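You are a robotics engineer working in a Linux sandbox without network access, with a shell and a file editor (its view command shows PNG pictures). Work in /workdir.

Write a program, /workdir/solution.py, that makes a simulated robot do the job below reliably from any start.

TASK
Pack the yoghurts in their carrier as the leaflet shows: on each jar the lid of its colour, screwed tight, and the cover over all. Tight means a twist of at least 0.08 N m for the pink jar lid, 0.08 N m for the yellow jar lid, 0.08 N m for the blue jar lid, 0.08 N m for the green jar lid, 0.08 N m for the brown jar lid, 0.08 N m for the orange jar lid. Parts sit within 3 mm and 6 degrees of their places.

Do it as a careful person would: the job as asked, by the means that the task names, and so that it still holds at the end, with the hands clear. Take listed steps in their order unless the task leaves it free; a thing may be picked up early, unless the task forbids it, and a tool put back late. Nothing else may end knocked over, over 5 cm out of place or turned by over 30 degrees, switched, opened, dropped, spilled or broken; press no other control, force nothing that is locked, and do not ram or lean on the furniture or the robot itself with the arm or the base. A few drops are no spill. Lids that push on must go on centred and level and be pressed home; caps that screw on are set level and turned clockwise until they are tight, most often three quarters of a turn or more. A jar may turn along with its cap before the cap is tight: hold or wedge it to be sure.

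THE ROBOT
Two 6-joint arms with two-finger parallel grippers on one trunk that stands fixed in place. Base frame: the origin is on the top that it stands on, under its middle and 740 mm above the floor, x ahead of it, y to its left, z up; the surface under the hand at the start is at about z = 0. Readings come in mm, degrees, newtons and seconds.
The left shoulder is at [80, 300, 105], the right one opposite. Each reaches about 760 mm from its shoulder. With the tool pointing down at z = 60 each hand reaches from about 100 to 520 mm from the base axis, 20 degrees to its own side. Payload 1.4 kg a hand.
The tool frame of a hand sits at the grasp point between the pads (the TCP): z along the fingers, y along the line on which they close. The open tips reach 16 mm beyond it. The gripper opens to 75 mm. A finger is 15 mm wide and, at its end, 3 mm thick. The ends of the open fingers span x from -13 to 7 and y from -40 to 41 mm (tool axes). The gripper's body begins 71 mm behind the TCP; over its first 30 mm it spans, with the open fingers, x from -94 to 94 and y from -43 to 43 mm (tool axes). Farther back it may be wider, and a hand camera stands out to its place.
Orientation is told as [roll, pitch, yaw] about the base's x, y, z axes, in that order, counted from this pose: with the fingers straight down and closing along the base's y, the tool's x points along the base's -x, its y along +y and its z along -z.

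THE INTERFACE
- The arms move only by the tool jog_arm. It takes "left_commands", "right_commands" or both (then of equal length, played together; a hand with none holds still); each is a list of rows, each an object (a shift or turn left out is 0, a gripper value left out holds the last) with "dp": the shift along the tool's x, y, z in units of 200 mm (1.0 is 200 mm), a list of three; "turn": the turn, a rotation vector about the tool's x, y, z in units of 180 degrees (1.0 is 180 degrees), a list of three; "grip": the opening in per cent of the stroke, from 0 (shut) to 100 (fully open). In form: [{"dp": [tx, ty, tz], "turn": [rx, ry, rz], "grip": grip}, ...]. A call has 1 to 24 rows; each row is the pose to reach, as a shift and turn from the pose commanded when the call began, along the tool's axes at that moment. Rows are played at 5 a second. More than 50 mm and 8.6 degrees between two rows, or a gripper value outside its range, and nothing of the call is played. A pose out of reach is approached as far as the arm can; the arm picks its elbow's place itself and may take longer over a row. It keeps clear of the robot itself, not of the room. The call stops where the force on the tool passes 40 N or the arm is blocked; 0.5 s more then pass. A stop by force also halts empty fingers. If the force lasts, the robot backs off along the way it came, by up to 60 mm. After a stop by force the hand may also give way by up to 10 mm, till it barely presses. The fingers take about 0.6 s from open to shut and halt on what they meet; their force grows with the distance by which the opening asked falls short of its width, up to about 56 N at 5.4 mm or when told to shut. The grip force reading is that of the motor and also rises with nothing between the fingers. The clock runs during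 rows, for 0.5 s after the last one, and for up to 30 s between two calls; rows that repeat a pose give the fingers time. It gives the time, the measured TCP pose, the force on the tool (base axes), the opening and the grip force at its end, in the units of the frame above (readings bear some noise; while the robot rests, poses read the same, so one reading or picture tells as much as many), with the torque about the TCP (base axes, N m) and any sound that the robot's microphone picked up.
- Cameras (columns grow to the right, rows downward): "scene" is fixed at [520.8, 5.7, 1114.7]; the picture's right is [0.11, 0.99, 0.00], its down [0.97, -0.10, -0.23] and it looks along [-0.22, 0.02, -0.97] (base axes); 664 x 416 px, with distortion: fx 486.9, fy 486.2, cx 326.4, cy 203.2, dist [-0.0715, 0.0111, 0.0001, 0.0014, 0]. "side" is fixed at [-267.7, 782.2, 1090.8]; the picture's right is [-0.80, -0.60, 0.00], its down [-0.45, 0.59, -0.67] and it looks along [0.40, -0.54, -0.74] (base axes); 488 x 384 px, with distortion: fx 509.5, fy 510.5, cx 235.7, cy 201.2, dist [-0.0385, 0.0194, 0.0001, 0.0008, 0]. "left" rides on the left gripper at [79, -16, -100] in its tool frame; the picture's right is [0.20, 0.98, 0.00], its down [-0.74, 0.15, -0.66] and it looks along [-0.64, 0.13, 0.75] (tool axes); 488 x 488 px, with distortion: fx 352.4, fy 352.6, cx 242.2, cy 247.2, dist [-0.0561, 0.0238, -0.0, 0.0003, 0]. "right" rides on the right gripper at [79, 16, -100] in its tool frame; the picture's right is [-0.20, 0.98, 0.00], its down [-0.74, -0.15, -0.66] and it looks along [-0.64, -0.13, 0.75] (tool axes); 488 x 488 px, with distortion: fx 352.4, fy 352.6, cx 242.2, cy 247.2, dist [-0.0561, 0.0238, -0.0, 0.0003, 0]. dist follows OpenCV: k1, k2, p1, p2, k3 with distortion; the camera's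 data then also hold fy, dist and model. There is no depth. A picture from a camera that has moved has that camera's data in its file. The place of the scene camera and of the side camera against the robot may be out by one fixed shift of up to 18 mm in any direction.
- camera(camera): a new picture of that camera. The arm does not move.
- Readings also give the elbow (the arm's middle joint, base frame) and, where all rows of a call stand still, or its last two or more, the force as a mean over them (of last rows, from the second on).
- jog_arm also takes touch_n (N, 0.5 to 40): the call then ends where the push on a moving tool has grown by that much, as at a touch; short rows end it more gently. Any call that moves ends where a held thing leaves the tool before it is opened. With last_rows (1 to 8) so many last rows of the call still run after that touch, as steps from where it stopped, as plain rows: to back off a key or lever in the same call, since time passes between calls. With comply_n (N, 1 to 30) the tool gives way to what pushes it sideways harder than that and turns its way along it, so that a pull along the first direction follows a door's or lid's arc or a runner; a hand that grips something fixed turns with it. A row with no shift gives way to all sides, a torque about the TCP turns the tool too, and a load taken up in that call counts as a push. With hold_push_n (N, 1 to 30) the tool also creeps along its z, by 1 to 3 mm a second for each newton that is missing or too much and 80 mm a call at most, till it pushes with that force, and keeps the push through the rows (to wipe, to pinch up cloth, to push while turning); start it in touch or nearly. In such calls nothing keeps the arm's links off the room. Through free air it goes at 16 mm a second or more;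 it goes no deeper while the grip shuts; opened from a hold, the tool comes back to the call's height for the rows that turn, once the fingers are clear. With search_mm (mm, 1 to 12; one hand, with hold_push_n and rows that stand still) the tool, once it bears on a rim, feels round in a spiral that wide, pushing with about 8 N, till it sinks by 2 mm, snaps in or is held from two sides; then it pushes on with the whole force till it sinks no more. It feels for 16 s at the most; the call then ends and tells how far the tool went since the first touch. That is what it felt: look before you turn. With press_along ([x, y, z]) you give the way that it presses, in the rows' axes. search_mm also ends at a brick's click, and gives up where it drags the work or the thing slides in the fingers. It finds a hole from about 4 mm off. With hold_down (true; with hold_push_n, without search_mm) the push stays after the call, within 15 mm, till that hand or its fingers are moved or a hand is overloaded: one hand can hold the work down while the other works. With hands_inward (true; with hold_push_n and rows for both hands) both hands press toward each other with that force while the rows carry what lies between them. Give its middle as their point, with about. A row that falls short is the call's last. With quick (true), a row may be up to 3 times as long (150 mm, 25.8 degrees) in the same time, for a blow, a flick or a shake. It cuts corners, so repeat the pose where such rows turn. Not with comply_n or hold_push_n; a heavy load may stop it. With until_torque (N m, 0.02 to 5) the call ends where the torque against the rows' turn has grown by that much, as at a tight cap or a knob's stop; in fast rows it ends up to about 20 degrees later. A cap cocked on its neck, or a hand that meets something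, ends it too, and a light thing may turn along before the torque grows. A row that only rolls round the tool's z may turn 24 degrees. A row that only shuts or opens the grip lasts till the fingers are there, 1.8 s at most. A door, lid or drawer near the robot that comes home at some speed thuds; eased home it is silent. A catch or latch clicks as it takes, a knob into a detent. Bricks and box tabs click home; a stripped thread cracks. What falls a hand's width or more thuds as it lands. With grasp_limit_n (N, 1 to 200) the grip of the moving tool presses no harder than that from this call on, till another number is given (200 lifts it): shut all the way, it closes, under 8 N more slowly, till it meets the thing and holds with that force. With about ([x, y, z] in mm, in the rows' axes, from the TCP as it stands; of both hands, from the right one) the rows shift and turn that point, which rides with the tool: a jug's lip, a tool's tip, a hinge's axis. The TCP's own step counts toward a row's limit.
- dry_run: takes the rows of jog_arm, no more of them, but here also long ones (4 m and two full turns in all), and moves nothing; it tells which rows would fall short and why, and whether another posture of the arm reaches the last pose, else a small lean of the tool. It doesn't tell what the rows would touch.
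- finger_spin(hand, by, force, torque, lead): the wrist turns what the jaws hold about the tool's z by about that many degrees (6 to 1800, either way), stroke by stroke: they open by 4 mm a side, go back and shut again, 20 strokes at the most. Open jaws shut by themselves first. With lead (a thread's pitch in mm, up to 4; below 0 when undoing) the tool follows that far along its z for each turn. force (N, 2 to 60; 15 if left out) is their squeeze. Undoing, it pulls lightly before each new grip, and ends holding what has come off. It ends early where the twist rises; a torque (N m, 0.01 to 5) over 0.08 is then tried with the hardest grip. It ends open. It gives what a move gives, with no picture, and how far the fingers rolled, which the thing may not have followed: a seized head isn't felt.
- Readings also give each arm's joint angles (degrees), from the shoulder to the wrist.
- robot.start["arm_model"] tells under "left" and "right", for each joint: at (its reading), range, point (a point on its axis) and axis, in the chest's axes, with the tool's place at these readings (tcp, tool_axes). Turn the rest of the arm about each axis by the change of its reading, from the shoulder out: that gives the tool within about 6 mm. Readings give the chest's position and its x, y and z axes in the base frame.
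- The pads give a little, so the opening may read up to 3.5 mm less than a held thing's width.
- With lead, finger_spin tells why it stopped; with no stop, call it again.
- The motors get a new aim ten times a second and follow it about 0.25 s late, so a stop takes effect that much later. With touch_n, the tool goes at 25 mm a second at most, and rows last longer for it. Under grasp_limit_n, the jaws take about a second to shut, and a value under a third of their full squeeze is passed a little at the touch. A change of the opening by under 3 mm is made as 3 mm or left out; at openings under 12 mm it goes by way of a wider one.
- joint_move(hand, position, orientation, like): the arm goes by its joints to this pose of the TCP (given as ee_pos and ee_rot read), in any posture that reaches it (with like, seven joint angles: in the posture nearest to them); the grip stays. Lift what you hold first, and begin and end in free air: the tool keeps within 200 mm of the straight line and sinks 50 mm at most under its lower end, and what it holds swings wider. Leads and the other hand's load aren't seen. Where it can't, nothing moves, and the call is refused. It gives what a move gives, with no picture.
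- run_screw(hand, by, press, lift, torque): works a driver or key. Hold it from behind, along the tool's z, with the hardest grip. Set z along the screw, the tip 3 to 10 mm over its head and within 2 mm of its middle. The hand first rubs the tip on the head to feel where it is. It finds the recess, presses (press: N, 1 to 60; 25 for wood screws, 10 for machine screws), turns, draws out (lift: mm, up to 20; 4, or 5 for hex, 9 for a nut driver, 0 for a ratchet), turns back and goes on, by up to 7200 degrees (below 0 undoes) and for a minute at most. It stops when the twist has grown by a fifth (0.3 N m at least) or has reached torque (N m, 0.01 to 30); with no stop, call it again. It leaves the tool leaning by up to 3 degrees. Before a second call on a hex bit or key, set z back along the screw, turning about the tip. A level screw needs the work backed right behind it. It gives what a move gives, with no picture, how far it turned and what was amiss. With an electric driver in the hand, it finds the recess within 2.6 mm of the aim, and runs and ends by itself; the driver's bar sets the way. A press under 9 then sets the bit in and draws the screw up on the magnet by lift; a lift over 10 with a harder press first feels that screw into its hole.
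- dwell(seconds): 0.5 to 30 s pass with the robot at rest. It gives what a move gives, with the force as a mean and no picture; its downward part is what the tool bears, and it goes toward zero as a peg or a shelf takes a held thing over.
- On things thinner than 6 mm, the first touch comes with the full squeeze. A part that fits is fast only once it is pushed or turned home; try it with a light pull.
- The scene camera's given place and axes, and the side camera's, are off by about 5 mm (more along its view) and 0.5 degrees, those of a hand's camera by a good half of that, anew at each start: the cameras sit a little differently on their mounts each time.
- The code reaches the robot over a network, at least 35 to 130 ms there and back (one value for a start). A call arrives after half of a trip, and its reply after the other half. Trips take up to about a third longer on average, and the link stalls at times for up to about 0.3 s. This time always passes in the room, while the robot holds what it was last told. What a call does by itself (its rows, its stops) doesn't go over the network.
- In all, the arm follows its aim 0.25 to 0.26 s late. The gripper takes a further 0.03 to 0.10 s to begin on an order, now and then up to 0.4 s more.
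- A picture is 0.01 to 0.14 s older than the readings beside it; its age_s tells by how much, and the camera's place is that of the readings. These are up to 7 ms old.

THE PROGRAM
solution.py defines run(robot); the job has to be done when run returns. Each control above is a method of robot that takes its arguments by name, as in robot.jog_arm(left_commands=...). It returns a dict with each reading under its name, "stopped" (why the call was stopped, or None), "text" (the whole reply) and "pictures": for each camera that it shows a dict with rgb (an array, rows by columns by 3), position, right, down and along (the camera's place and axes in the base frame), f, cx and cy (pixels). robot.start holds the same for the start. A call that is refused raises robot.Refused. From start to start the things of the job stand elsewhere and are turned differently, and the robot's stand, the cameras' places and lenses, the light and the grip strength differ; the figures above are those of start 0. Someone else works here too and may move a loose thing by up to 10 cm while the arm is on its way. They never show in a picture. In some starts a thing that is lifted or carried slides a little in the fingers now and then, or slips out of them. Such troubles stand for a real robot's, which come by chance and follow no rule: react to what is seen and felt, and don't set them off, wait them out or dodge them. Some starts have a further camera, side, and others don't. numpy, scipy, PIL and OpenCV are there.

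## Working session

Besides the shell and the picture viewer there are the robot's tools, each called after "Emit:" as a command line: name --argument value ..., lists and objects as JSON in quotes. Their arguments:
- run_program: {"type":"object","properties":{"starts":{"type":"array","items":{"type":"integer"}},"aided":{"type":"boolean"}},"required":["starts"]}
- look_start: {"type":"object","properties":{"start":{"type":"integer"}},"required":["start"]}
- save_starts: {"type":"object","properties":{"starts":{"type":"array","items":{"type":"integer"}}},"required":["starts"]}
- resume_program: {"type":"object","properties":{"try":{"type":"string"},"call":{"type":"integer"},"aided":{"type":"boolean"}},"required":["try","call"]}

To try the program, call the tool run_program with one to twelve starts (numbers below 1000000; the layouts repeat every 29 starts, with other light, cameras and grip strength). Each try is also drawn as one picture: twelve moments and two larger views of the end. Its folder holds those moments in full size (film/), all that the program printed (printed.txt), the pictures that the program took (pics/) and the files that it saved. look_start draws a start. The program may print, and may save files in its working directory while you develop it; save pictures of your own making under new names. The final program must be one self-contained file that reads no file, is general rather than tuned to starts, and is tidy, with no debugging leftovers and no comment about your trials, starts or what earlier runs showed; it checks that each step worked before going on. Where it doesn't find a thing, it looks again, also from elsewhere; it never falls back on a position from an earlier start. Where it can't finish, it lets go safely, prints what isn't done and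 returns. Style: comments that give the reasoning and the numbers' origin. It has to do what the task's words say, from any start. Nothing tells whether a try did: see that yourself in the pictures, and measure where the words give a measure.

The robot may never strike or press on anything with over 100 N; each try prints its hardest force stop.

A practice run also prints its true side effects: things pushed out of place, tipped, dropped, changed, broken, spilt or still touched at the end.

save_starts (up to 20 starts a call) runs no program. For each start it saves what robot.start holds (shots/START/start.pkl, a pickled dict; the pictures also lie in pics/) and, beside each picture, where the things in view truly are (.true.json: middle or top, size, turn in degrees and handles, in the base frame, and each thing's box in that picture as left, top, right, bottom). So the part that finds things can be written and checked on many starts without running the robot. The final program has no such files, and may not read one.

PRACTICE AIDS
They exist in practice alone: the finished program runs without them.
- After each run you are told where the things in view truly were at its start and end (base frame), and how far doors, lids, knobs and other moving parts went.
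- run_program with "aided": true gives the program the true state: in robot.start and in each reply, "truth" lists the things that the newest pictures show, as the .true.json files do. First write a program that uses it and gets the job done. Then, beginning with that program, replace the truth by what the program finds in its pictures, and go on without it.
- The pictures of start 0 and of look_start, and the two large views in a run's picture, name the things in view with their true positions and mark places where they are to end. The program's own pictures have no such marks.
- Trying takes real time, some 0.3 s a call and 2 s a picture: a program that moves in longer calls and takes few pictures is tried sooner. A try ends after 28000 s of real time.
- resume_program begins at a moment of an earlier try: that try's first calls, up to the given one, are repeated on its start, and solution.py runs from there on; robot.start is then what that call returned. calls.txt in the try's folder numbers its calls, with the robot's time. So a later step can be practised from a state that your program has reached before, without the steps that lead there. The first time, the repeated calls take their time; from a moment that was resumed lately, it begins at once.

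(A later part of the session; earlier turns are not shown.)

View /workdir/v/a.png

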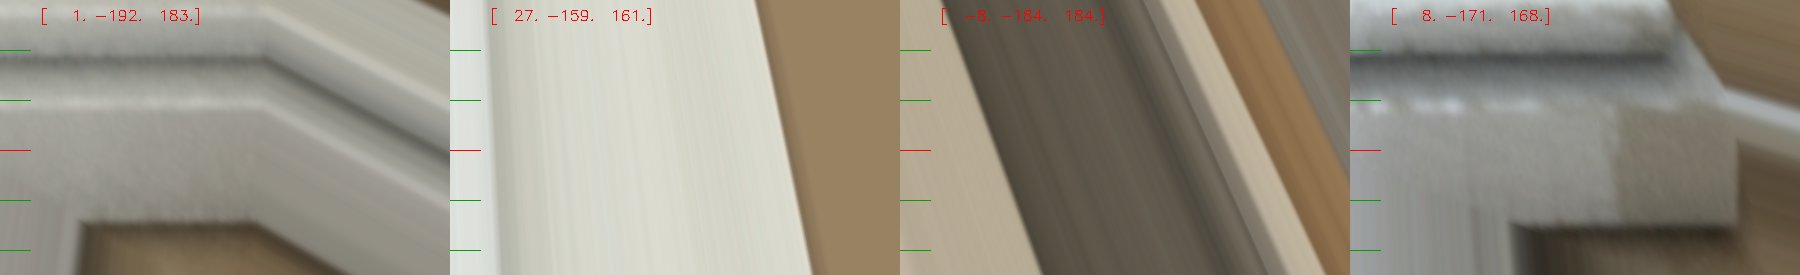

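```bash
cd /workdir && ls && wc -l src/* dev/* && cat build.sh ed.py && cat src/10_geometry.py src/20_room.py
```

```text
__pycache__
build.sh
cal.pkl
col.pkl
dev
dl.py
ed.py
exp
lib0.py
mont.py
pics
runs
shots
solution.py
src
start0
t1.py
t10.py
t11.py
t12.py
t13.py
t2.py
t3.py
t4.py
t5.py
t6.py
t6b.py
t7.py
t8.py
t9.py
v
  128 src/10_geometry.py
  209 src/20_room.py
  147 src/30_arm.py
  258 src/40_view.py
  135 src/45_carrier.py
  222 src/50_pots.py
  120 src/55_table.py
  163 src/70_look.py
   35 dev/collect.py
   33 dev/rec.py
 1450 total
#!/bin/bash
# usage: build.sh            -> the plain program;  build.sh dev/a.py dev/b.py -> with practice hooks appended
cd /workdir; cat src/*.py "$@" > solution.py; python3 -m py_compile solution.py && wc -l solution.py
def sub(f,pairs):
    s=open(f).read()
    for a,b in pairs:
        assert a in s,(f,a)
        s=s.replace(a,b)
    open(f,'w').write(s)
def between(f,a,b,new):
    s=open(f).read(); i=s.index(a); j=s.index(b,i) if b else len(s); open(f,'w').write(s[:i]+new+s[j:])
import itertools

import cv2
import numpy as np
from scipy.optimize import least_squares
from scipy.spatial.transform import Rotation


# ---------------------------------------------------------------- geometry
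# Lengths are mm and angles degrees throughout. A pose is a 4 x 4 matrix; most helpers also take stacks of them.

def rot(axis, degrees):
    angle = np.radians(np.asarray(degrees, float))
    i, j = (axis + 1) % 3, (axis + 2) % 3
    R = np.zeros(angle.shape + (3, 3))
    R[..., axis, axis] = 1
    R[..., i, i] = R[..., j, j] = np.cos(angle)
    R[..., j, i] = np.sin(angle)
    R[..., i, j] = -np.sin(angle)
    return R


def pose(R=np.eye(3), p=(0, 0, 0)):
    R, p = np.asarray(R, float), np.asarray(p, float)
    M = np.zeros(np.broadcast_shapes(R.shape[:-2], p.shape[:-1]) + (4, 4))
    M[..., :3, :3], M[..., :3, 3], M[..., 3, 3] = R, p, 1
    return M


def shift(x=0, y=0, z=0):
    return pose(p=np.stack(np.broadcast_arrays(x, y, z), -1))


def turn(axis, degrees):
    return pose(rot(axis, degrees))


def inv(M):
    R = np.swapaxes(M[..., :3, :3], -1, -2)
    return pose(R, -(R @ M[..., :3, 3:])[..., 0])


def carry(M, points):
    """The points (n x 3) as the pose, or each of a stack of poses, places them."""
    return points @ np.swapaxes(M[..., :3, :3], -1, -2) + M[..., None, :3, 3]


def twist(x):
    """The pose of a shift x[:3] and a rotation vector x[3:]."""
    return pose(Rotation.from_rotvec(np.array(x[3:6]), degrees=True).as_matrix(), x[:3])


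def untwist(M):
    return np.r_[M[:3, 3], Rotation.from_matrix(M[:3, :3]).as_rotvec(degrees=True)]


def norm(v):
    return np.linalg.norm(v, axis=-1)


def unit(v):
    return v / np.maximum(norm(v)[..., None], 1e-9)


def angle_between(a, b):
    return np.degrees(np.arccos(np.clip((unit(a) * unit(b)).sum(-1), -1, 1)))


def tilt(M):
    return np.degrees(np.arccos(np.clip(M[..., 2, 2], -1, 1)))


def heading(M):
    return np.degrees(np.arctan2(M[..., 1, 0] - M[..., 0, 1], M[..., 0, 0] + M[..., 1, 1]))


def wrap(degrees, period):
    return (degrees + period / 2) % period - period / 2


def combinations(*values):
    """One flat array for each list of values, together running through all their combinations."""
    return [a.ravel() for a in np.meshgrid(*values, indexing='ij')]


# ---------------------------------------------------------------- the arms' kinematics
# Link lengths and ranges are those of robot.start["arm_model"]. The six joints are: base yaw, shoulder, elbow,
# wrist pitch, wrist yaw and roll.

DOWN = np.diag([-1., 1., -1.])                  # the tool's axes at roll = pitch = yaw = 0
UPPER_ARM, FOREARM, FOREARM_BEND, WRIST = 264., 252.25, 13.76, 74.
WRIST_TO_TCP = np.array([44., 0., 166.3])
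JOINT_MIN = np.array([-148., -88., 2., -88., -88., -118.])
JOINT_MAX = np.array([148., 118., 175., 88., 88., 118.])


def skeleton(base, q):
    """The tool's pose, the shoulder, elbow and two wrist points, and the wrist's forward axis."""
    q = np.asarray(q, float)
    yaw = rot(2, q[..., 0])
    shoulder = base + 20 * yaw[..., 0]
    elbow = shoulder + UPPER_ARM * (yaw @ rot(1, q[..., 1]))[..., 2]
    wrist = elbow + FOREARM * (yaw @ rot(1, q[..., 1] + q[..., 2] - FOREARM_BEND))[..., 2]
    pitched = yaw @ rot(1, q[..., 1] + q[..., 2] + q[..., 3] - 180)
    hub = wrist - WRIST * pitched[..., 2]
    R = pitched @ rot(0, q[..., 4]) @ rot(2, q[..., 5]) @ DOWN
    return pose(R, hub + R @ WRIST_TO_TCP), shoulder, elbow, wrist, hub, pitched[..., 0]


def forward(base, q):
    return skeleton(base, q)[0]


def inverse(base, M):
    """The joint angles, elbow up, for a tool pose; NaN where it is too far. Ranges are not checked."""
    hub = M[..., :3, 3] - M[..., :3, :3] @ WRIST_TO_TCP - base
    yaw = np.degrees(np.arctan2(hub[..., 1], hub[..., 0]))
    N = rot(2, -yaw) @ M[..., :3, :3] @ DOWN
    pitch = np.arctan2(N[..., 0, 2], N[..., 2, 2])
    lean = np.degrees(-np.arcsin(np.clip(N[..., 1, 2], -1, 1)))
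    roll = np.degrees(np.arctan2(N[..., 1, 0], N[..., 1, 1]))
    out = np.hypot(hub[..., 0], hub[..., 1]) - 20 + WRIST * np.sin(pitch)
    up = hub[..., 2] + WRIST * np.cos(pitch)
    cosine = (out ** 2 + up ** 2 - UPPER_ARM ** 2 - FOREARM ** 2) / (2 * UPPER_ARM * FOREARM)
    bend = np.arccos(np.where(abs(cosine) <= 1, cosine, np.nan))
    shoulder = np.degrees(np.arctan2(out, up) - np.arctan2(FOREARM * np.sin(bend), UPPER_ARM + FOREARM * np.cos(bend)))
    elbow = np.degrees(bend) + FOREARM_BEND
    return np.stack([yaw, shoulder, elbow, np.degrees(pitch) + 180 - shoulder - elbow, lean, roll], -1)


# ---------------------------------------------------------------- shapes and clearances

class Prism:
    """A box whose upright edges are rounded: jars, lids, carrier, cover and arm links all have this form."""

    def __init__(self, at, half, radius=0.):
        self.at, self.half, self.radius = at, np.asarray(half, float), radius

    def distance(self, points):
        local = abs((points - self.at[:3, 3]) @ self.at[:3, :3]) - self.half
        x, y, z = local[..., 0] + self.radius, local[..., 1] + self.radius, local[..., 2]
        across = np.hypot(np.maximum(x, 0), np.maximum(y, 0)) + np.minimum(np.maximum(x, y), 0) - self.radius
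        return np.hypot(np.maximum(across, 0), np.maximum(z, 0)) + np.minimum(np.maximum(across, z), 0)

    def bounds(self):
        reach = abs(self.at[:3, :3]) @ (self.half - [self.radius, self.radius, 0])
        reach += self.radius * np.hypot(self.at[:3, 0], self.at[:3, 1])
        return self.at[:3, 3] - reach, self.at[:3, 3] + reach


def block(low, high):
    low, high = np.asarray(low, float), np.asarray(high, float)
    return Prism(pose(p=(low + high) / 2), (high - low) / 2)


def rod(a, b, radius):
    z = unit(b - a)
    x = unit(np.cross(z, np.eye(3)[np.argmin(abs(z))]))
    return Prism(pose(np.c_[x, np.cross(z, x), z], (a + b) / 2), (radius, radius, norm(b - a) / 2 + radius), radius)


AMPLE = 30.                                     # a gap wider than this is of no further interest


def gaps(balls, prisms):
    """The gap between each ball (x, y, z, radius) and the nearest prism."""
    flat = balls.reshape(-1, 4)
    x, y, z, radius = np.ascontiguousarray(flat.T)
    reach, gap = radius + AMPLE, np.full(len(flat), AMPLE)
    under = z - reach
    for prism in prisms:
        low, high = prism.bounds()
        near = np.flatnonzero(under < high[2])
        for values, axis in (y, 1), (x, 0), (z, 2):
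            v, r = values[near], reach[near]
            near = near[(v + r > low[axis]) & (v - r < high[axis])]
        gap[near] = np.minimum(gap[near], prism.distance(flat[near, :3]) - radius[near])
    return gap.reshape(balls.shape[:-1])


# A finger's cross sections in the tool frame, measured in hand-camera pictures: z, least x, thickness. The other
# edge runs straight at x = 7.
FINGER = np.array([[16, -4, 2.5], [14, -5, 3], [0, -18, 8], [-22, -36, 14.5], [-42, -55, 19.5], [-58, -88, 26]])
FINGER_EDGE = 7.
FULL_OPENING = 75.


def hand_balls(side, opening):
    """Balls that cover the hand, in the tool frame. The first ten are the finger tips."""
    balls = []
    for z, count in (14, 2), (6, 3), (-5, 3), (-19, 3), (-35, 4), (-53, 4):
        least, thickness = (np.interp(-z, -FINGER[:, 0], FINGER[:, k]) for k in (1, 2))
        r = max(thickness / 2, 2)
        balls += [(x, sign * (opening / 2 + r), z, r)
                  for x in np.linspace(least + r, FINGER_EDGE - r, count) for sign in (-1, 1)]
    balls += [(x, y, -83, 16) for x in (-81, -56, -31, -5) for y in (-30, 0, 30)]         # the fingers' rail
    balls += [(-44, 0, z, 34) for z in (-115, -150, -185)]                                # gripper and roll motors
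    balls += [(95, -18 * side, -113, 20), (60, -12 * side, -122, 14), (20, -6 * side, -122, 14)]    # camera, stalk
    return np.array(balls, float)


TIPS = slice(0, 10)


def place_balls(M, balls):
    centres = carry(M, balls[:, :3])
    return np.concatenate([centres, np.broadcast_to(balls[:, 3:], centres.shape[:-1] + (1,))], -1)


def link_balls(base, q):
    """Balls that cover the arm from the elbow to the wrist motors, with some millimetres to spare."""
    _, _, elbow, wrist, hub, ahead = skeleton(base, q)
    centres = [hub + 45 * ahead, hub + 80 * ahead] + [elbow + t * (wrist - elbow) for t in (0, .25, .5, .75, 1)]
    centres = np.stack(centres, -2)
    return np.concatenate([centres, np.broadcast_to([[36.]] * 2 + [[48.]] * 5, centres.shape[:-1] + (1,))], -1)


# The things of the job. Each pose lies in the middle of the thing's bounding box, z up when it stands upright.
JAR_HALF, JAR_CORNER = np.array([25., 25., 37.5]), 7.
LID_RADIUS, LID_HALF = 24., 8.
CARRIER_HALF = np.array([118., 82., 18.])
COVER_HALF = np.array([116., 80., 44.])
BOARD_HALF = np.array([170., 400., 6.])
SHAPES = {'jar': (JAR_HALF, JAR_CORNER), 'lid': ((LID_RADIUS, LID_RADIUS, LID_HALF), LID_RADIUS),
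          'carrier': (CARRIER_HALF, 0), 'cover': (COVER_HALF, 0)}


class Thing:
    def __init__(self, kind, colour=None):
        self.kind, self.colour = kind, colour
        self.name = f'{colour} {kind}' if colour else kind
        self.at = None                          # its pose, while that is known and no hand holds it

    def prisms(self):
        return [Prism(self.at, *SHAPES[self.kind])]


class Room:
    """What the arms must keep clear of."""

    def __init__(self):
        self.things, self.arms = [], []
        self.board = None
        self.wall = shift(y=-450)               # until they are seen, these are taken to be nearer than ever
        self.leaflets = [shift(540, y) for y in (-230, 230)]

    def floors(self):
        table = block((-500, -900, -300), (1200, 900, 0))
        if self.board is None:                  # before the first look, anything of a jar's height may be anywhere
            return [table, block((100, -900, 0), (1200, 900, 100))]
        return [table, Prism(self.board, BOARD_HALF)]

    def fixtures(self):
        """The wall on the right, the leaflets that lean back by 36 degrees, the shelf over them, and on the left
        the space over the neighbouring table and chair."""
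        leaflets = [Prism(foot @ turn(1, 36) @ shift(100, 0, 150), (100, 260, 250)) for foot in self.leaflets]
        return leaflets + [Prism(self.wall @ shift(0, -300, 500), (900, 300, 900)),
                           block((min(foot[0, 3] for foot in self.leaflets) - 10, -900, 375), (1200, 900, 450)),
                           block((-900, 600, 0), (60, 1500, 1500)), block((60, 740, 0), (1200, 1500, 1500))]

    def on_table(self, places):
        """Which places lie over the table and far enough from the wall and the leaflets to be a thing's middle."""
        free = gaps(np.c_[places, np.zeros(len(places))], self.fixtures()) > 8 if len(places) else True
        return free & (places[:, 0] > -60) & (places[:, 1] < 520)

    def obstacles(self, arm, ignore=()):
        """The camera mast on the base's axis, the things and the other arm."""
        prisms = [Prism(shift(0, 0, 30), (50, 50, 30), 50), block((-300, -35, 0), (35, 35, 1500))]
        prisms += [p for thing in self.things if thing.at is not None and thing not in ignore for p in thing.prisms()]
        return prisms + [p for other in self.arms if other is not arm for p in other.prisms()]

    def clearance(self, arm, q, opening, load=None, ignore=(), grasping=False):
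        """The narrowest gap round the arm and its load at each row of joint angles; negative if out of range.

        When grasping, the tips have to come close to the floor, so that this gap counts fourfold."""
        q = np.asarray(q, float)
        flat = q.reshape(-1, 6)
        result = np.full(len(flat), -AMPLE)
        hand = hand_balls(arm.side, opening)
        balls = hand if load is None else np.r_[hand, load]
        obstacles, allowed = self.fixtures() + self.obstacles(arm, ignore), np.flatnonzero(arm.slack(flat) > 0)
        for part in np.array_split(allowed, 1 + len(allowed) // 4000) if len(allowed) else ():
            tool, shoulder, elbow = skeleton(arm.base, flat[part])[:3]
            placed = place_balls(tool, balls)
            floor = gaps(placed, self.floors())
            if grasping:
                floor[:, TIPS] *= 4
            upper = unit(elbow - shoulder)[:, None]
            offset = placed[..., :3] - shoulder[:, None]
            along = np.clip((offset * upper).sum(-1, keepdims=True), 0, UPPER_ARM)
            own = norm(offset - along * upper) - placed[..., 3] - 42
            gap = np.minimum(np.minimum(floor, own), gaps(placed, obstacles + arm.pedestal())).min(1)
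            result[part] = np.minimum(gap, gaps(link_balls(arm.base, flat[part]), obstacles + self.floors()).min(1))
        return result.reshape(q.shape[:-1])


def crowding(gap, wanted):
    """A cost that grows as a gap gets narrower than wanted."""
    return np.maximum(1 - gap / wanted, 0) ** 2


def route(room, arm, goal, opening, load=None, ignore=()):
    """Corners of a path in joint space from where the arm is to the goal, or None.

    The arm sags and swings by up to a centimetre, so the path keeps that far from everything, except near an end
    that is itself closer."""
    start = arm.clamp(arm.q)
    ends = room.clearance(arm, np.array([start, goal]), opening, load, ignore)

    def costs(paths):
        lengths = norm(np.diff(paths, axis=1) * [8, 7, 6, 4, 3, 2])          # about the mm that each degree sweeps
        steps = np.linspace(0, 1, int(np.clip(lengths.max() / 22, 4, 36)))
        q = (paths[:, :-1, None] + steps[:, None] * np.diff(paths, axis=1)[:, :, None]).reshape(len(paths), -1, 6)
        gone = ((np.cumsum(lengths, 1) - lengths)[..., None] + steps * lengths[..., None]).reshape(len(paths), -1)
        total = lengths.sum(1)
        needed = np.minimum(12, np.minimum(ends[0] - 3 + .1 * gone, ends[1] - 3 + .1 * (total[:, None] - gone)))
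        gap = room.clearance(arm, q, opening, load, ignore)
        cost = total + 3 * (crowding(gap, 25) * np.repeat(lengths, len(steps), 1)).sum(1) / len(steps)
        return np.where((gap >= needed).all(1), cost, np.inf)

    def raised(q, degrees):                     # leaning the upper arm back lifts the hand and tips it outward
        return q + np.outer(degrees, [0, -1, 0, .5, 0, 0])

    first, second = combinations([0, 6, 14, 26], [0, 6, 14, 26])
    corners = np.stack([raised(start, first), raised(goal, second)], 1)
    random = np.random.default_rng(0)
    for spread in 0, 1, 1, 2, 2, 3, 3:
        if spread:
            mix = random.uniform(0, .5, (60, 2, 1)) ** 2
            corners = np.stack([start, goal]) + mix * np.stack([goal - start, start - goal])
            corners += spread * random.normal([0, -8, -2, 4, 0, 0], [5, 6, 8, 8, 8, 12], (60, 2, 6))
        paths = np.concatenate([np.tile(start, (len(corners), 1, 1)), arm.clamp(corners),
                                np.tile(goal, (len(corners), 1, 1))], 1)
        cost = costs(paths)
        if np.isfinite(cost.min()):
            return paths[np.argmin(cost)]
    return None
```

```bash
cd /workdir && cat src/30_arm.py src/40_view.py
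```

```text
# ---------------------------------------------------------------- driving an arm

class Trouble(Exception):
    """A step did not go as planned."""


class Link:
    """The robot and its latest readings."""

    def __init__(self, robot):
        self.robot, self.readings = robot, dict(robot.start)

    def call(self, control, **arguments):
        try:
            reply = getattr(self.robot, control)(**arguments)
        except self.robot.Refused as refusal:
            raise Trouble(f'{control} was refused: {refusal}')
        self.readings.update(reply)
        return reply


class Arm:
    """One arm. Its true joint angles q are the read ones plus offsets, and its true base lies a little off the told
    one. Both are found by looking at the carrier."""

    def __init__(self, link, name):
        self.link, self.name, self.side = link, name, 1 if name == 'left' else -1
        self.base = self.told_base = np.array([60., 300. * self.side, 105.])
        self.offsets = np.zeros(6)
        self.mount = np.zeros(6)                # how the camera truly sits, against its told place in the tool frame
        self.white = np.zeros(3)                # the log of the colour in which that camera shows white
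        self.aim = self.read_pose()             # the pose commanded last; rows count from it
        self.aim_known = False
        self.first_q = self.q
        self.opening = FULL_OPENING

    def reading(self, key):
        return self.link.readings[f'{self.name}_{key}']

    def read_pose(self):
        return pose(Rotation.from_euler('xyz', self.reading('ee_rot'), degrees=True).as_matrix() @ DOWN,
                    self.reading('ee_pos'))

    @property
    def q(self):
        return inverse(self.told_base, self.read_pose()) + self.offsets

    @property
    def tool(self):
        return self.forward(self.q)

    @property
    def width(self):
        return self.reading('gripper_width')

    def forward(self, q):
        return forward(self.base, q)

    def solve(self, M):
        return inverse(self.base, M)

    def limits(self):
        """The ranges, less two degrees, as both the readings and the true angles have to keep to them."""
        low, high = JOINT_MIN + np.maximum(self.offsets, 0) + 2, JOINT_MAX + np.minimum(self.offsets, 0) - 2
        low[2] = FOREARM_BEND + 16              # a nearly straight elbow could tip over
        return low, high

    def clamp(self, q):
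        low, high = self.limits()
        return np.clip(q, low + .1, high - .1)

    def slack(self, q):
        """Degrees left to the nearest end of a range; negative where there is no solution."""
        low, high = self.limits()
        return np.nan_to_num(np.minimum(q - low, high - q).min(-1), nan=-1)

    def pedestal(self):
        x, y, _ = self.base
        return [Prism(shift(x, y, 70), (48, 48, 70), 48), block((x - 38, y - 102, 0), (x + 38, y + 102, 12))]

    def prisms(self):
        tool, shoulder, elbow, wrist, hub, ahead = skeleton(self.base, self.q)
        return self.pedestal() + [rod(shoulder, elbow, 45), rod(elbow, wrist, 45), rod(hub, hub + 75 * ahead, 38),
                                  Prism(tool @ shift(5, 0, -105), (105, 60, 125), 30)]

    def play(self, q, opening=None, **options):
        """Plays rows given as true joint angles; an opening may be given for all or for each."""
        targets = forward(self.told_base, np.reshape(q, (-1, 6)) - self.offsets)
        openings = None if opening is None else np.broadcast_to(opening, len(targets))
        for part in np.array_split(np.arange(len(targets)), -(-len(targets) // 24)):
            rows = []
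            for k in part:
                step = untwist(inv(self.aim) @ targets[k])
                rows.append({'dp': (step[:3] / 200).tolist(), 'turn': (step[3:] / 180).tolist()})
                if openings is not None:
                    rows[-1]['grip'] = float(np.clip(100 * openings[k] / FULL_OPENING, 0, 100))
            reply = self.link.call('jog_arm', **{f'{self.name}_commands': rows}, **options)
            self.aim = targets[part[-1]]
            if openings is not None:
                self.opening = openings[part[-1]]
            if reply['stopped']:
                self.aim, self.aim_known = self.read_pose(), False
                return reply['stopped']
        return None

    @property
    def q_aim(self):
        return inverse(self.told_base, self.aim) + self.offsets

    def rows_along(self, corners, step):
        """Rows along a path in joint space, within a row's limits, starting and ending gently."""
        fine = np.concatenate([np.linspace(a, b, 40) for a, b in zip(corners[:-1], corners[1:])])
        tools = self.forward(fine)
        moves = inv(tools[:-1]) @ tools[1:]
        turns = np.degrees(np.arccos(np.clip((np.trace(moves, axis1=1, axis2=2) - 2) / 2, -1, 1)))
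        gone = np.r_[0, np.cumsum(np.maximum(norm(moves[:, :3, 3]) / step, turns / 7.5) + 1e-9)]
        count = int(np.ceil(gone[-1]))
        shares = np.cumsum([.5] + [1] * (count - 1) + [.5])
        return np.stack([np.interp(shares / shares[-1] * gone[-1], gone, joint) for joint in fine.T], 1)

    def follow(self, corners, step=40., **options):
        stopped = self.play(self.rows_along([self.q_aim, *corners], step), **options)
        if stopped:
            raise Trouble(f'the {self.name} arm was stopped: {stopped}')

    def straight(self, M, step=20., **options):
        """Moves the tool along a straight line to a pose."""
        start = self.forward(self.q_aim)
        way = untwist(inv(start) @ M)
        q = self.solve(np.array([start @ twist(way * t) for t in np.linspace(0, 1, 7)[1:]]))
        if np.isnan(q).any():
            raise Trouble(f'a straight move is out of the {self.name} arm\'s reach')
        self.follow(self.clamp(q), step, **options)

    def find_aim(self):
        """Rows count from the commanded pose, which no reading tells after a stop. In free air a move by the
        joints, which takes an absolute pose, makes it known again."""
        if not self.aim_known:
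            here = self.read_pose()
            angles = Rotation.from_matrix(here[:3, :3] @ DOWN).as_euler('xyz', degrees=True)
            try:
                self.link.call('joint_move', hand=self.name, position=here[:3, 3].tolist(), orientation=angles.tolist())
            except Trouble:
                return
            self.aim, self.aim_known = here, True


# ---------------------------------------------------------------- pictures

def told_eye(side):
    """The told pose of a hand camera in the tool frame (x right, y down, z along its view)."""
    return twist((78.6, -16.2, -99., -34.33, -27.98, 74.72) if side > 0 else (78.6, 16.3, -99.4, -29.49, -36.2, 96.87))


def sample(image, pixels):
    flat = np.clip(pixels.reshape(-1, 2), -1, 4000).astype(np.float32)
    count = len(flat)
    flat = np.resize(flat, (count // 1000 + 1, 1000, 2))        # remap takes no very long rows
    values = cv2.remap(image, flat, None, cv2.INTER_LINEAR, borderMode=cv2.BORDER_REPLICATE)
    return values.reshape((-1,) + image.shape[2:])[:count].reshape(pixels.shape[:-1] + image.shape[2:])


# Measured tints. Each spreads along a line, from its glossy to its shaded look.
TINTS = {'pink': ((.45, .22), (.68, .3)), 'yellow': ((.06, -.6), (.2, -1.5)), 'blue': ((-.16, .42), (-.47, .7)),
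         'green': ((-.4, -.5), (-.7, -.72)), 'brown': ((.3, -.13), (.44, -.38)), 'orange': ((.42, -.55), (.66, -1.15)),
         'sheen': ((.33, -.17), (.45, -.5)), 'grey to wood': ((-.15, .18), (.21, -.3)),
         'berry yoghurts': ((.03, .17), (.2, .04)), 'green and yellow yoghurt': ((-.05, -.23), (.06, -.3)),
         'chocolate yoghurt': ((.15, -.1), (.24, -.22))}


def off_line(tints, start, end):
    x, y, (dx, dy) = tints[..., 0] - start[0], tints[..., 1] - start[1], (end[0] - start[0], end[1] - start[1])
    along = np.clip((x * dx + y * dy) / (dx * dx + dy * dy), 0, 1)
    return np.hypot(x - along * dx, y - along * dy)


class View:
    """One picture of a hand camera."""

    def __init__(self, arm, picture):
        self.arm, self.opening = arm, arm.width
        self.rgb = picture['rgb']
        self.focal = np.array([picture['f'], picture.get('fy', picture['f'])])
        self.centre = np.array([picture['cx'], picture['cy']])
        self.distortion = np.asarray(picture.get('dist', np.zeros(5)), float)
        told = pose(np.c_[picture['right'], picture['down'], picture['along']], picture['position'])
        self.q_read = inverse(arm.told_base, told @ inv(told_eye(arm.side)))
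        self.update()

    def update(self):
        """Works out what depends on the arm's calibration."""
        self.eye = twist(self.arm.mount) @ told_eye(self.arm.side)
        self.tool = self.arm.forward(self.q_read + self.arm.offsets)
        self.at = self.tool @ self.eye
        self.maps = {}

    def pixels(self, points):
        """Where points given in the camera's frame show in the picture."""
        xy = points[..., :2] / np.maximum(points[..., 2:], 1)
        x, y = xy[..., 0], xy[..., 1]
        k1, k2, p1, p2 = self.distortion[:4]
        r2 = np.minimum(x * x + y * y, 2)       # beyond the picture's corners the polynomial means nothing
        k = 1 + k1 * r2 + k2 * r2 * r2
        bent = np.stack([x * k + 2 * p1 * x * y + p2 * (r2 + 2 * x * x),
                         y * k + p1 * (r2 + 2 * y * y) + 2 * p2 * x * y], -1)
        return np.where(points[..., 2:] > 1, bent * self.focal + self.centre, -1000.)

    def project(self, points):
        return self.pixels((points - self.at[:3, 3]) @ self.at[:3, :3])

    def rays(self, pixels):
        K = np.array([[self.focal[0], 0, self.centre[0]], [0, self.focal[1], self.centre[1]], [0, 0, 1]])
        xy = cv2.undistortPoints(np.reshape(pixels, (-1, 1, 2)).astype(float), K, self.distortion)[:, 0]
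        return np.c_[xy, np.ones(len(xy))] @ self.at[:3, :3].T

    def on_level(self, pixels, z):
        """The points at height z that show at these pixels."""
        rays = self.rays(pixels)
        return self.at[:3, 3] + rays * ((z - self.at[2, 3]) / np.minimum(rays[:, 2], -1e-3))[:, None]

    def cached(self, key, make):
        if key not in self.maps:
            self.maps[key] = make()
        return self.maps[key]

    def hand_mask(self):
        """1 where the picture shows the room, 0 on the fingers, their rail and the picture's rim."""
        mask = np.zeros(self.rgb.shape[:2], np.uint8)
        mask[2:-2, 2:-2] = 1
        parts = [np.array([(x, sign * (self.opening / 2 + y), z) for z, least, thickness in pair
                           for x in (least, FINGER_EDGE) for y in (0, thickness)])
                 for sign in (-1, 1) for pair in zip(FINGER[:-1], FINGER[1:])]
        parts.append(np.array(combinations((-94, 9), (-62, 62), (-70, -100))).T)
        for corners in parts:
            seen = self.pixels(carry(inv(self.eye), corners))
            hull = cv2.convexHull(np.round(seen).astype(np.int32))
            cv2.fillConvexPoly(mask, hull, 0)
            cv2.polylines(mask, [hull], True, 0, 5 if self.arm.mount.any() else 24)
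        return mask.astype(np.float32)

    @property
    def free(self):
        return self.cached('free', self.hand_mask)

    @property
    def smooth(self):
        return self.cached('smooth', lambda: cv2.GaussianBlur(self.rgb.astype(np.float32), (0, 0), .7))

    @property
    def lightness(self):
        """High on white things only, whatever the exposure: the log of the weakest colour."""
        return self.cached('lightness', lambda: np.log(self.smooth.min(2) + 20))

    @property
    def tint(self):
        """The logs of red and of blue over green: zero on white, and much the same in light and shade."""
        def make():
            logs = np.log(self.smooth + 4) - self.arm.white
            return (logs[..., ::2] - logs[..., 1:2]).astype(np.float32)
        return self.cached('tint', make)

    @property
    def blueness(self):
        return self.cached('blueness', lambda: self.tint[..., 1] - self.tint[..., 0])

    def colour(self, name):
        """1 where the picture has the colour of this lid and label, falling to 0 toward any other known tint."""
        def make():
            away = {key: off_line(self.tint, *ends) for key, ends in TINTS.items()}
            # Orange under a sheen has the tint of brown, but brown is darker than most of a picture.
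            bright = np.log((self.smooth[..., 0] + 4) / np.percentile(self.smooth[::4, ::4, 0] + 4, 75))
            away['brown'] += .6 * np.maximum(bright + .2, 0)
            away['orange'] = np.minimum(away['orange'], away.pop('sheen') + .6 * np.maximum(-bright, 0))
            first, second = np.sort(list(away.values()), 0)[:2]
            maps = {}
            for key in POCKETS:
                other = np.where(away[key] > first, first, second)
                maps[key] = np.clip(1.5 * other / (other + away[key] + .01) - .25, 0, 1).astype(np.float32)
            return maps
        return self.cached('colours', make)[name]


def sweet_poses(arm, target, distances):
    """Tool poses from which the camera sees the target in the part of its picture that the fingers leave free."""
    target = np.asarray(target, float)
    outward = target - arm.base
    bearing, slant, spin, distance = combinations(np.arange(-180, 180, 20), (0, 12, 24, 36, 48, 60),
                                                  np.arange(-180, 180, 30), distances)
    ray = rot(2, np.degrees(np.arctan2(outward[1], outward[0])) + bearing) @ rot(1, -slant)
    R = ray @ rot(2, spin) @ DOWN @ rot(1, 21)  # that part lies 21 degrees off the tool's z
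    camera = target + distance[:, None] * ray[..., 2]
    return pose(R, camera - R @ told_eye(arm.side)[:3, 3])


# ---------------------------------------------------------------- fitting a shape's edges to pictures

class Edges:
    """Points on edges of a shape, in its own frame, with each edge's direction and a way toward the side on which
    the image is high. A step of less than `least` in the image counts as no edge.

    With `sharp`, any change of colour in the picture counts as a step as long as the image is high beside it."""

    def __init__(self, points, along, inward, image, least, weight=1., sharp=False):
        self.points, self.along, self.inward = points, along, inward
        self.image, self.least, self.weight, self.sharp = image, least, weight, sharp


def hidden(view, points, prisms):
    """Which points lie behind one of the prisms."""
    way = view.at[:3, 3] - points
    probes = points[:, None] + unit(way)[:, None] * np.minimum(np.arange(4, 170, 6), norm(way)[:, None])[..., None]
    result = np.zeros(len(points), bool)
    low, high = probes.min((0, 1), initial=1e9), probes.max((0, 1), initial=-1e9)
    for prism in prisms:
        bounds = prism.bounds()
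        if (bounds[0] < high).all() and (bounds[1] > low).all():
            result |= (prism.distance(probes) < 1.5).any(1)
    return result


def seek_edges(view, at, edges, reach, prisms):
    """Looks across each edge for the steepest step within reach (pixels).

    Gives the points that can be seen, the pixels of their steps, the normals there, and which have a step."""
    points = carry(at, edges.points)
    pixels = view.project(points)
    along = unit(view.project(points + edges.along @ at[:3, :3].T) - pixels)
    normals = along[:, ::-1] * [1, -1]
    inward = view.project(points + edges.inward @ at[:3, :3].T) - pixels
    normals *= np.where((inward * normals).sum(1) < 0, -1, 1)[:, None]
    pitch = max(.5, reach / 8)
    offsets = np.arange(-round(reach / pitch) - 3, round(reach / pitch) + 4) * pitch
    across = pixels[:, None] + offsets[:, None] * normals[:, None]
    free = sample(view.free, across) > .99
    seen = free[:, abs(offsets) < 2.1].all(1) & ~hidden(view, points, prisms)
    profile = sample(edges.image, across)
    steps = profile[:, 4:] - profile[:, :-4]
    if edges.sharp:
        rgb = sample(view.smooth, across)
        inner = sample(edges.image, across[:, 4:] + normals[:, None])
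        steps = inner * norm(rgb[:, 4:] - rgb[:, :-4]) / (rgb.mean((1, 2)) + 20)[:, None]
    steps *= free[:, 4:] & free[:, :-4]
    offsets = offsets[2:-2]
    k = 1 + (steps * (1 - .4 * (offsets / reach) ** 2))[:, 1:-1].argmax(1)          # prefer the nearer of two steps
    before, peak, after = (steps[np.arange(len(k)), k + d] for d in (-1, 0, 1))
    offset = offsets[k] + pitch * np.clip(.5 * (before - after) / np.minimum(before - 2 * peak + after, -1e-6), -1, 1)
    return edges.points[seen], (pixels + offset[:, None] * normals)[seen], normals[seen], (peak > edges.least)[seen]


NUDGES = np.array([twist(x) for x in np.r_[np.zeros((1, 6)), .1 * np.eye(6)]])


def snap(at, views, outline, reaches, prior=None, prisms=()):
    """Moves a pose until the shape's edges lie on steps in the views, searching ever less far (reaches, in mm).

    outline(at, view) lists the shape's Edges; prior(poses) gives further residuals, in standard deviations. The
    last view is trusted; calibration leaves each of the others about 2 mm off against it.
    Returns the pose, and for each view how many edge points lie on a step and how many can be seen."""
    shifts = np.zeros((len(views), 3))
    stiffness = np.r_[[.004] * 6, [1 / 2 ** 2] * (shifts.size - 3), [1e6] * 3]
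    for reach in reaches:
        found = []
        for k, view in enumerate(views):
            own = at @ shift(*shifts[k])
            far = max(reach * view.focal[0] / max(norm(at[:3, 3] - view.at[:3, 3]), 60), 2)         # in pixels
            found += [(k, far, edges.weight, *seek_edges(view, own, edges, far, prisms))
                      for edges in outline(own, view) if len(edges.points)]
        for _ in range(3):
            near = at @ NUDGES
            parts = [] if prior is None else [(len(views) - 1, prior(near))]
            for k, far, weight, points, steps, normals, good in found:
                pixels = views[k].project(carry(near, points[good] + shifts[k]))
                miss = ((pixels - steps[good]) * normals[good]).sum(-1)
                # Errors along an edge are alike, so a point is trusted to 1.5 pixels only; far ones are outliers.
                parts.append((k, miss * weight / 1.5 / np.sqrt(1 + (miss[0] / (.25 * far)) ** 2)))
            curvature, gradient = np.diag(stiffness), stiffness * np.r_[np.zeros(6), shifts.ravel()]
            for k, rows in parts:
                slopes = np.zeros((len(stiffness), rows.shape[1]))
                slopes[:6] = (rows[1:] - rows[0]) / .1
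                slopes[6 + 3 * k:9 + 3 * k] = slopes[:3]
                curvature += slopes @ slopes.T
                gradient += slopes @ rows[0]
            step = -np.linalg.solve(curvature, gradient)
            at, shifts = at @ twist(step[:6]), shifts + step[6:].reshape(-1, 3)
    support = np.zeros((len(views), 2))
    for k, far, weight, points, steps, normals, good in found:
        miss = ((views[k].project(carry(at, points + shifts[k])) - steps) * normals).sum(-1)
        support[k] += weight * np.array([(good & (abs(miss) < .6 * far)).sum(), len(points)])
    return at, support


def rectangle(half_x, half_y, z, spacing, middle=(0, 0)):
    """Points along a level rectangle's sides, with the outward normals there."""
    points, normals = [], []
    for normal in np.array([(1, 0), (-1, 0), (0, 1), (0, -1)]):
        half = abs(normal[::-1]) @ (half_x, half_y)
        for t in np.linspace(5 - half, half - 5, max(int(2 * half / spacing), 2)):
            points.append((*(middle + normal * (half_x, half_y) + t * abs(normal[::-1])), z))
            normals.append((*normal, 0.))
    return np.array(points), np.array(normals)


UP = np.array([0., 0., 1.])
```

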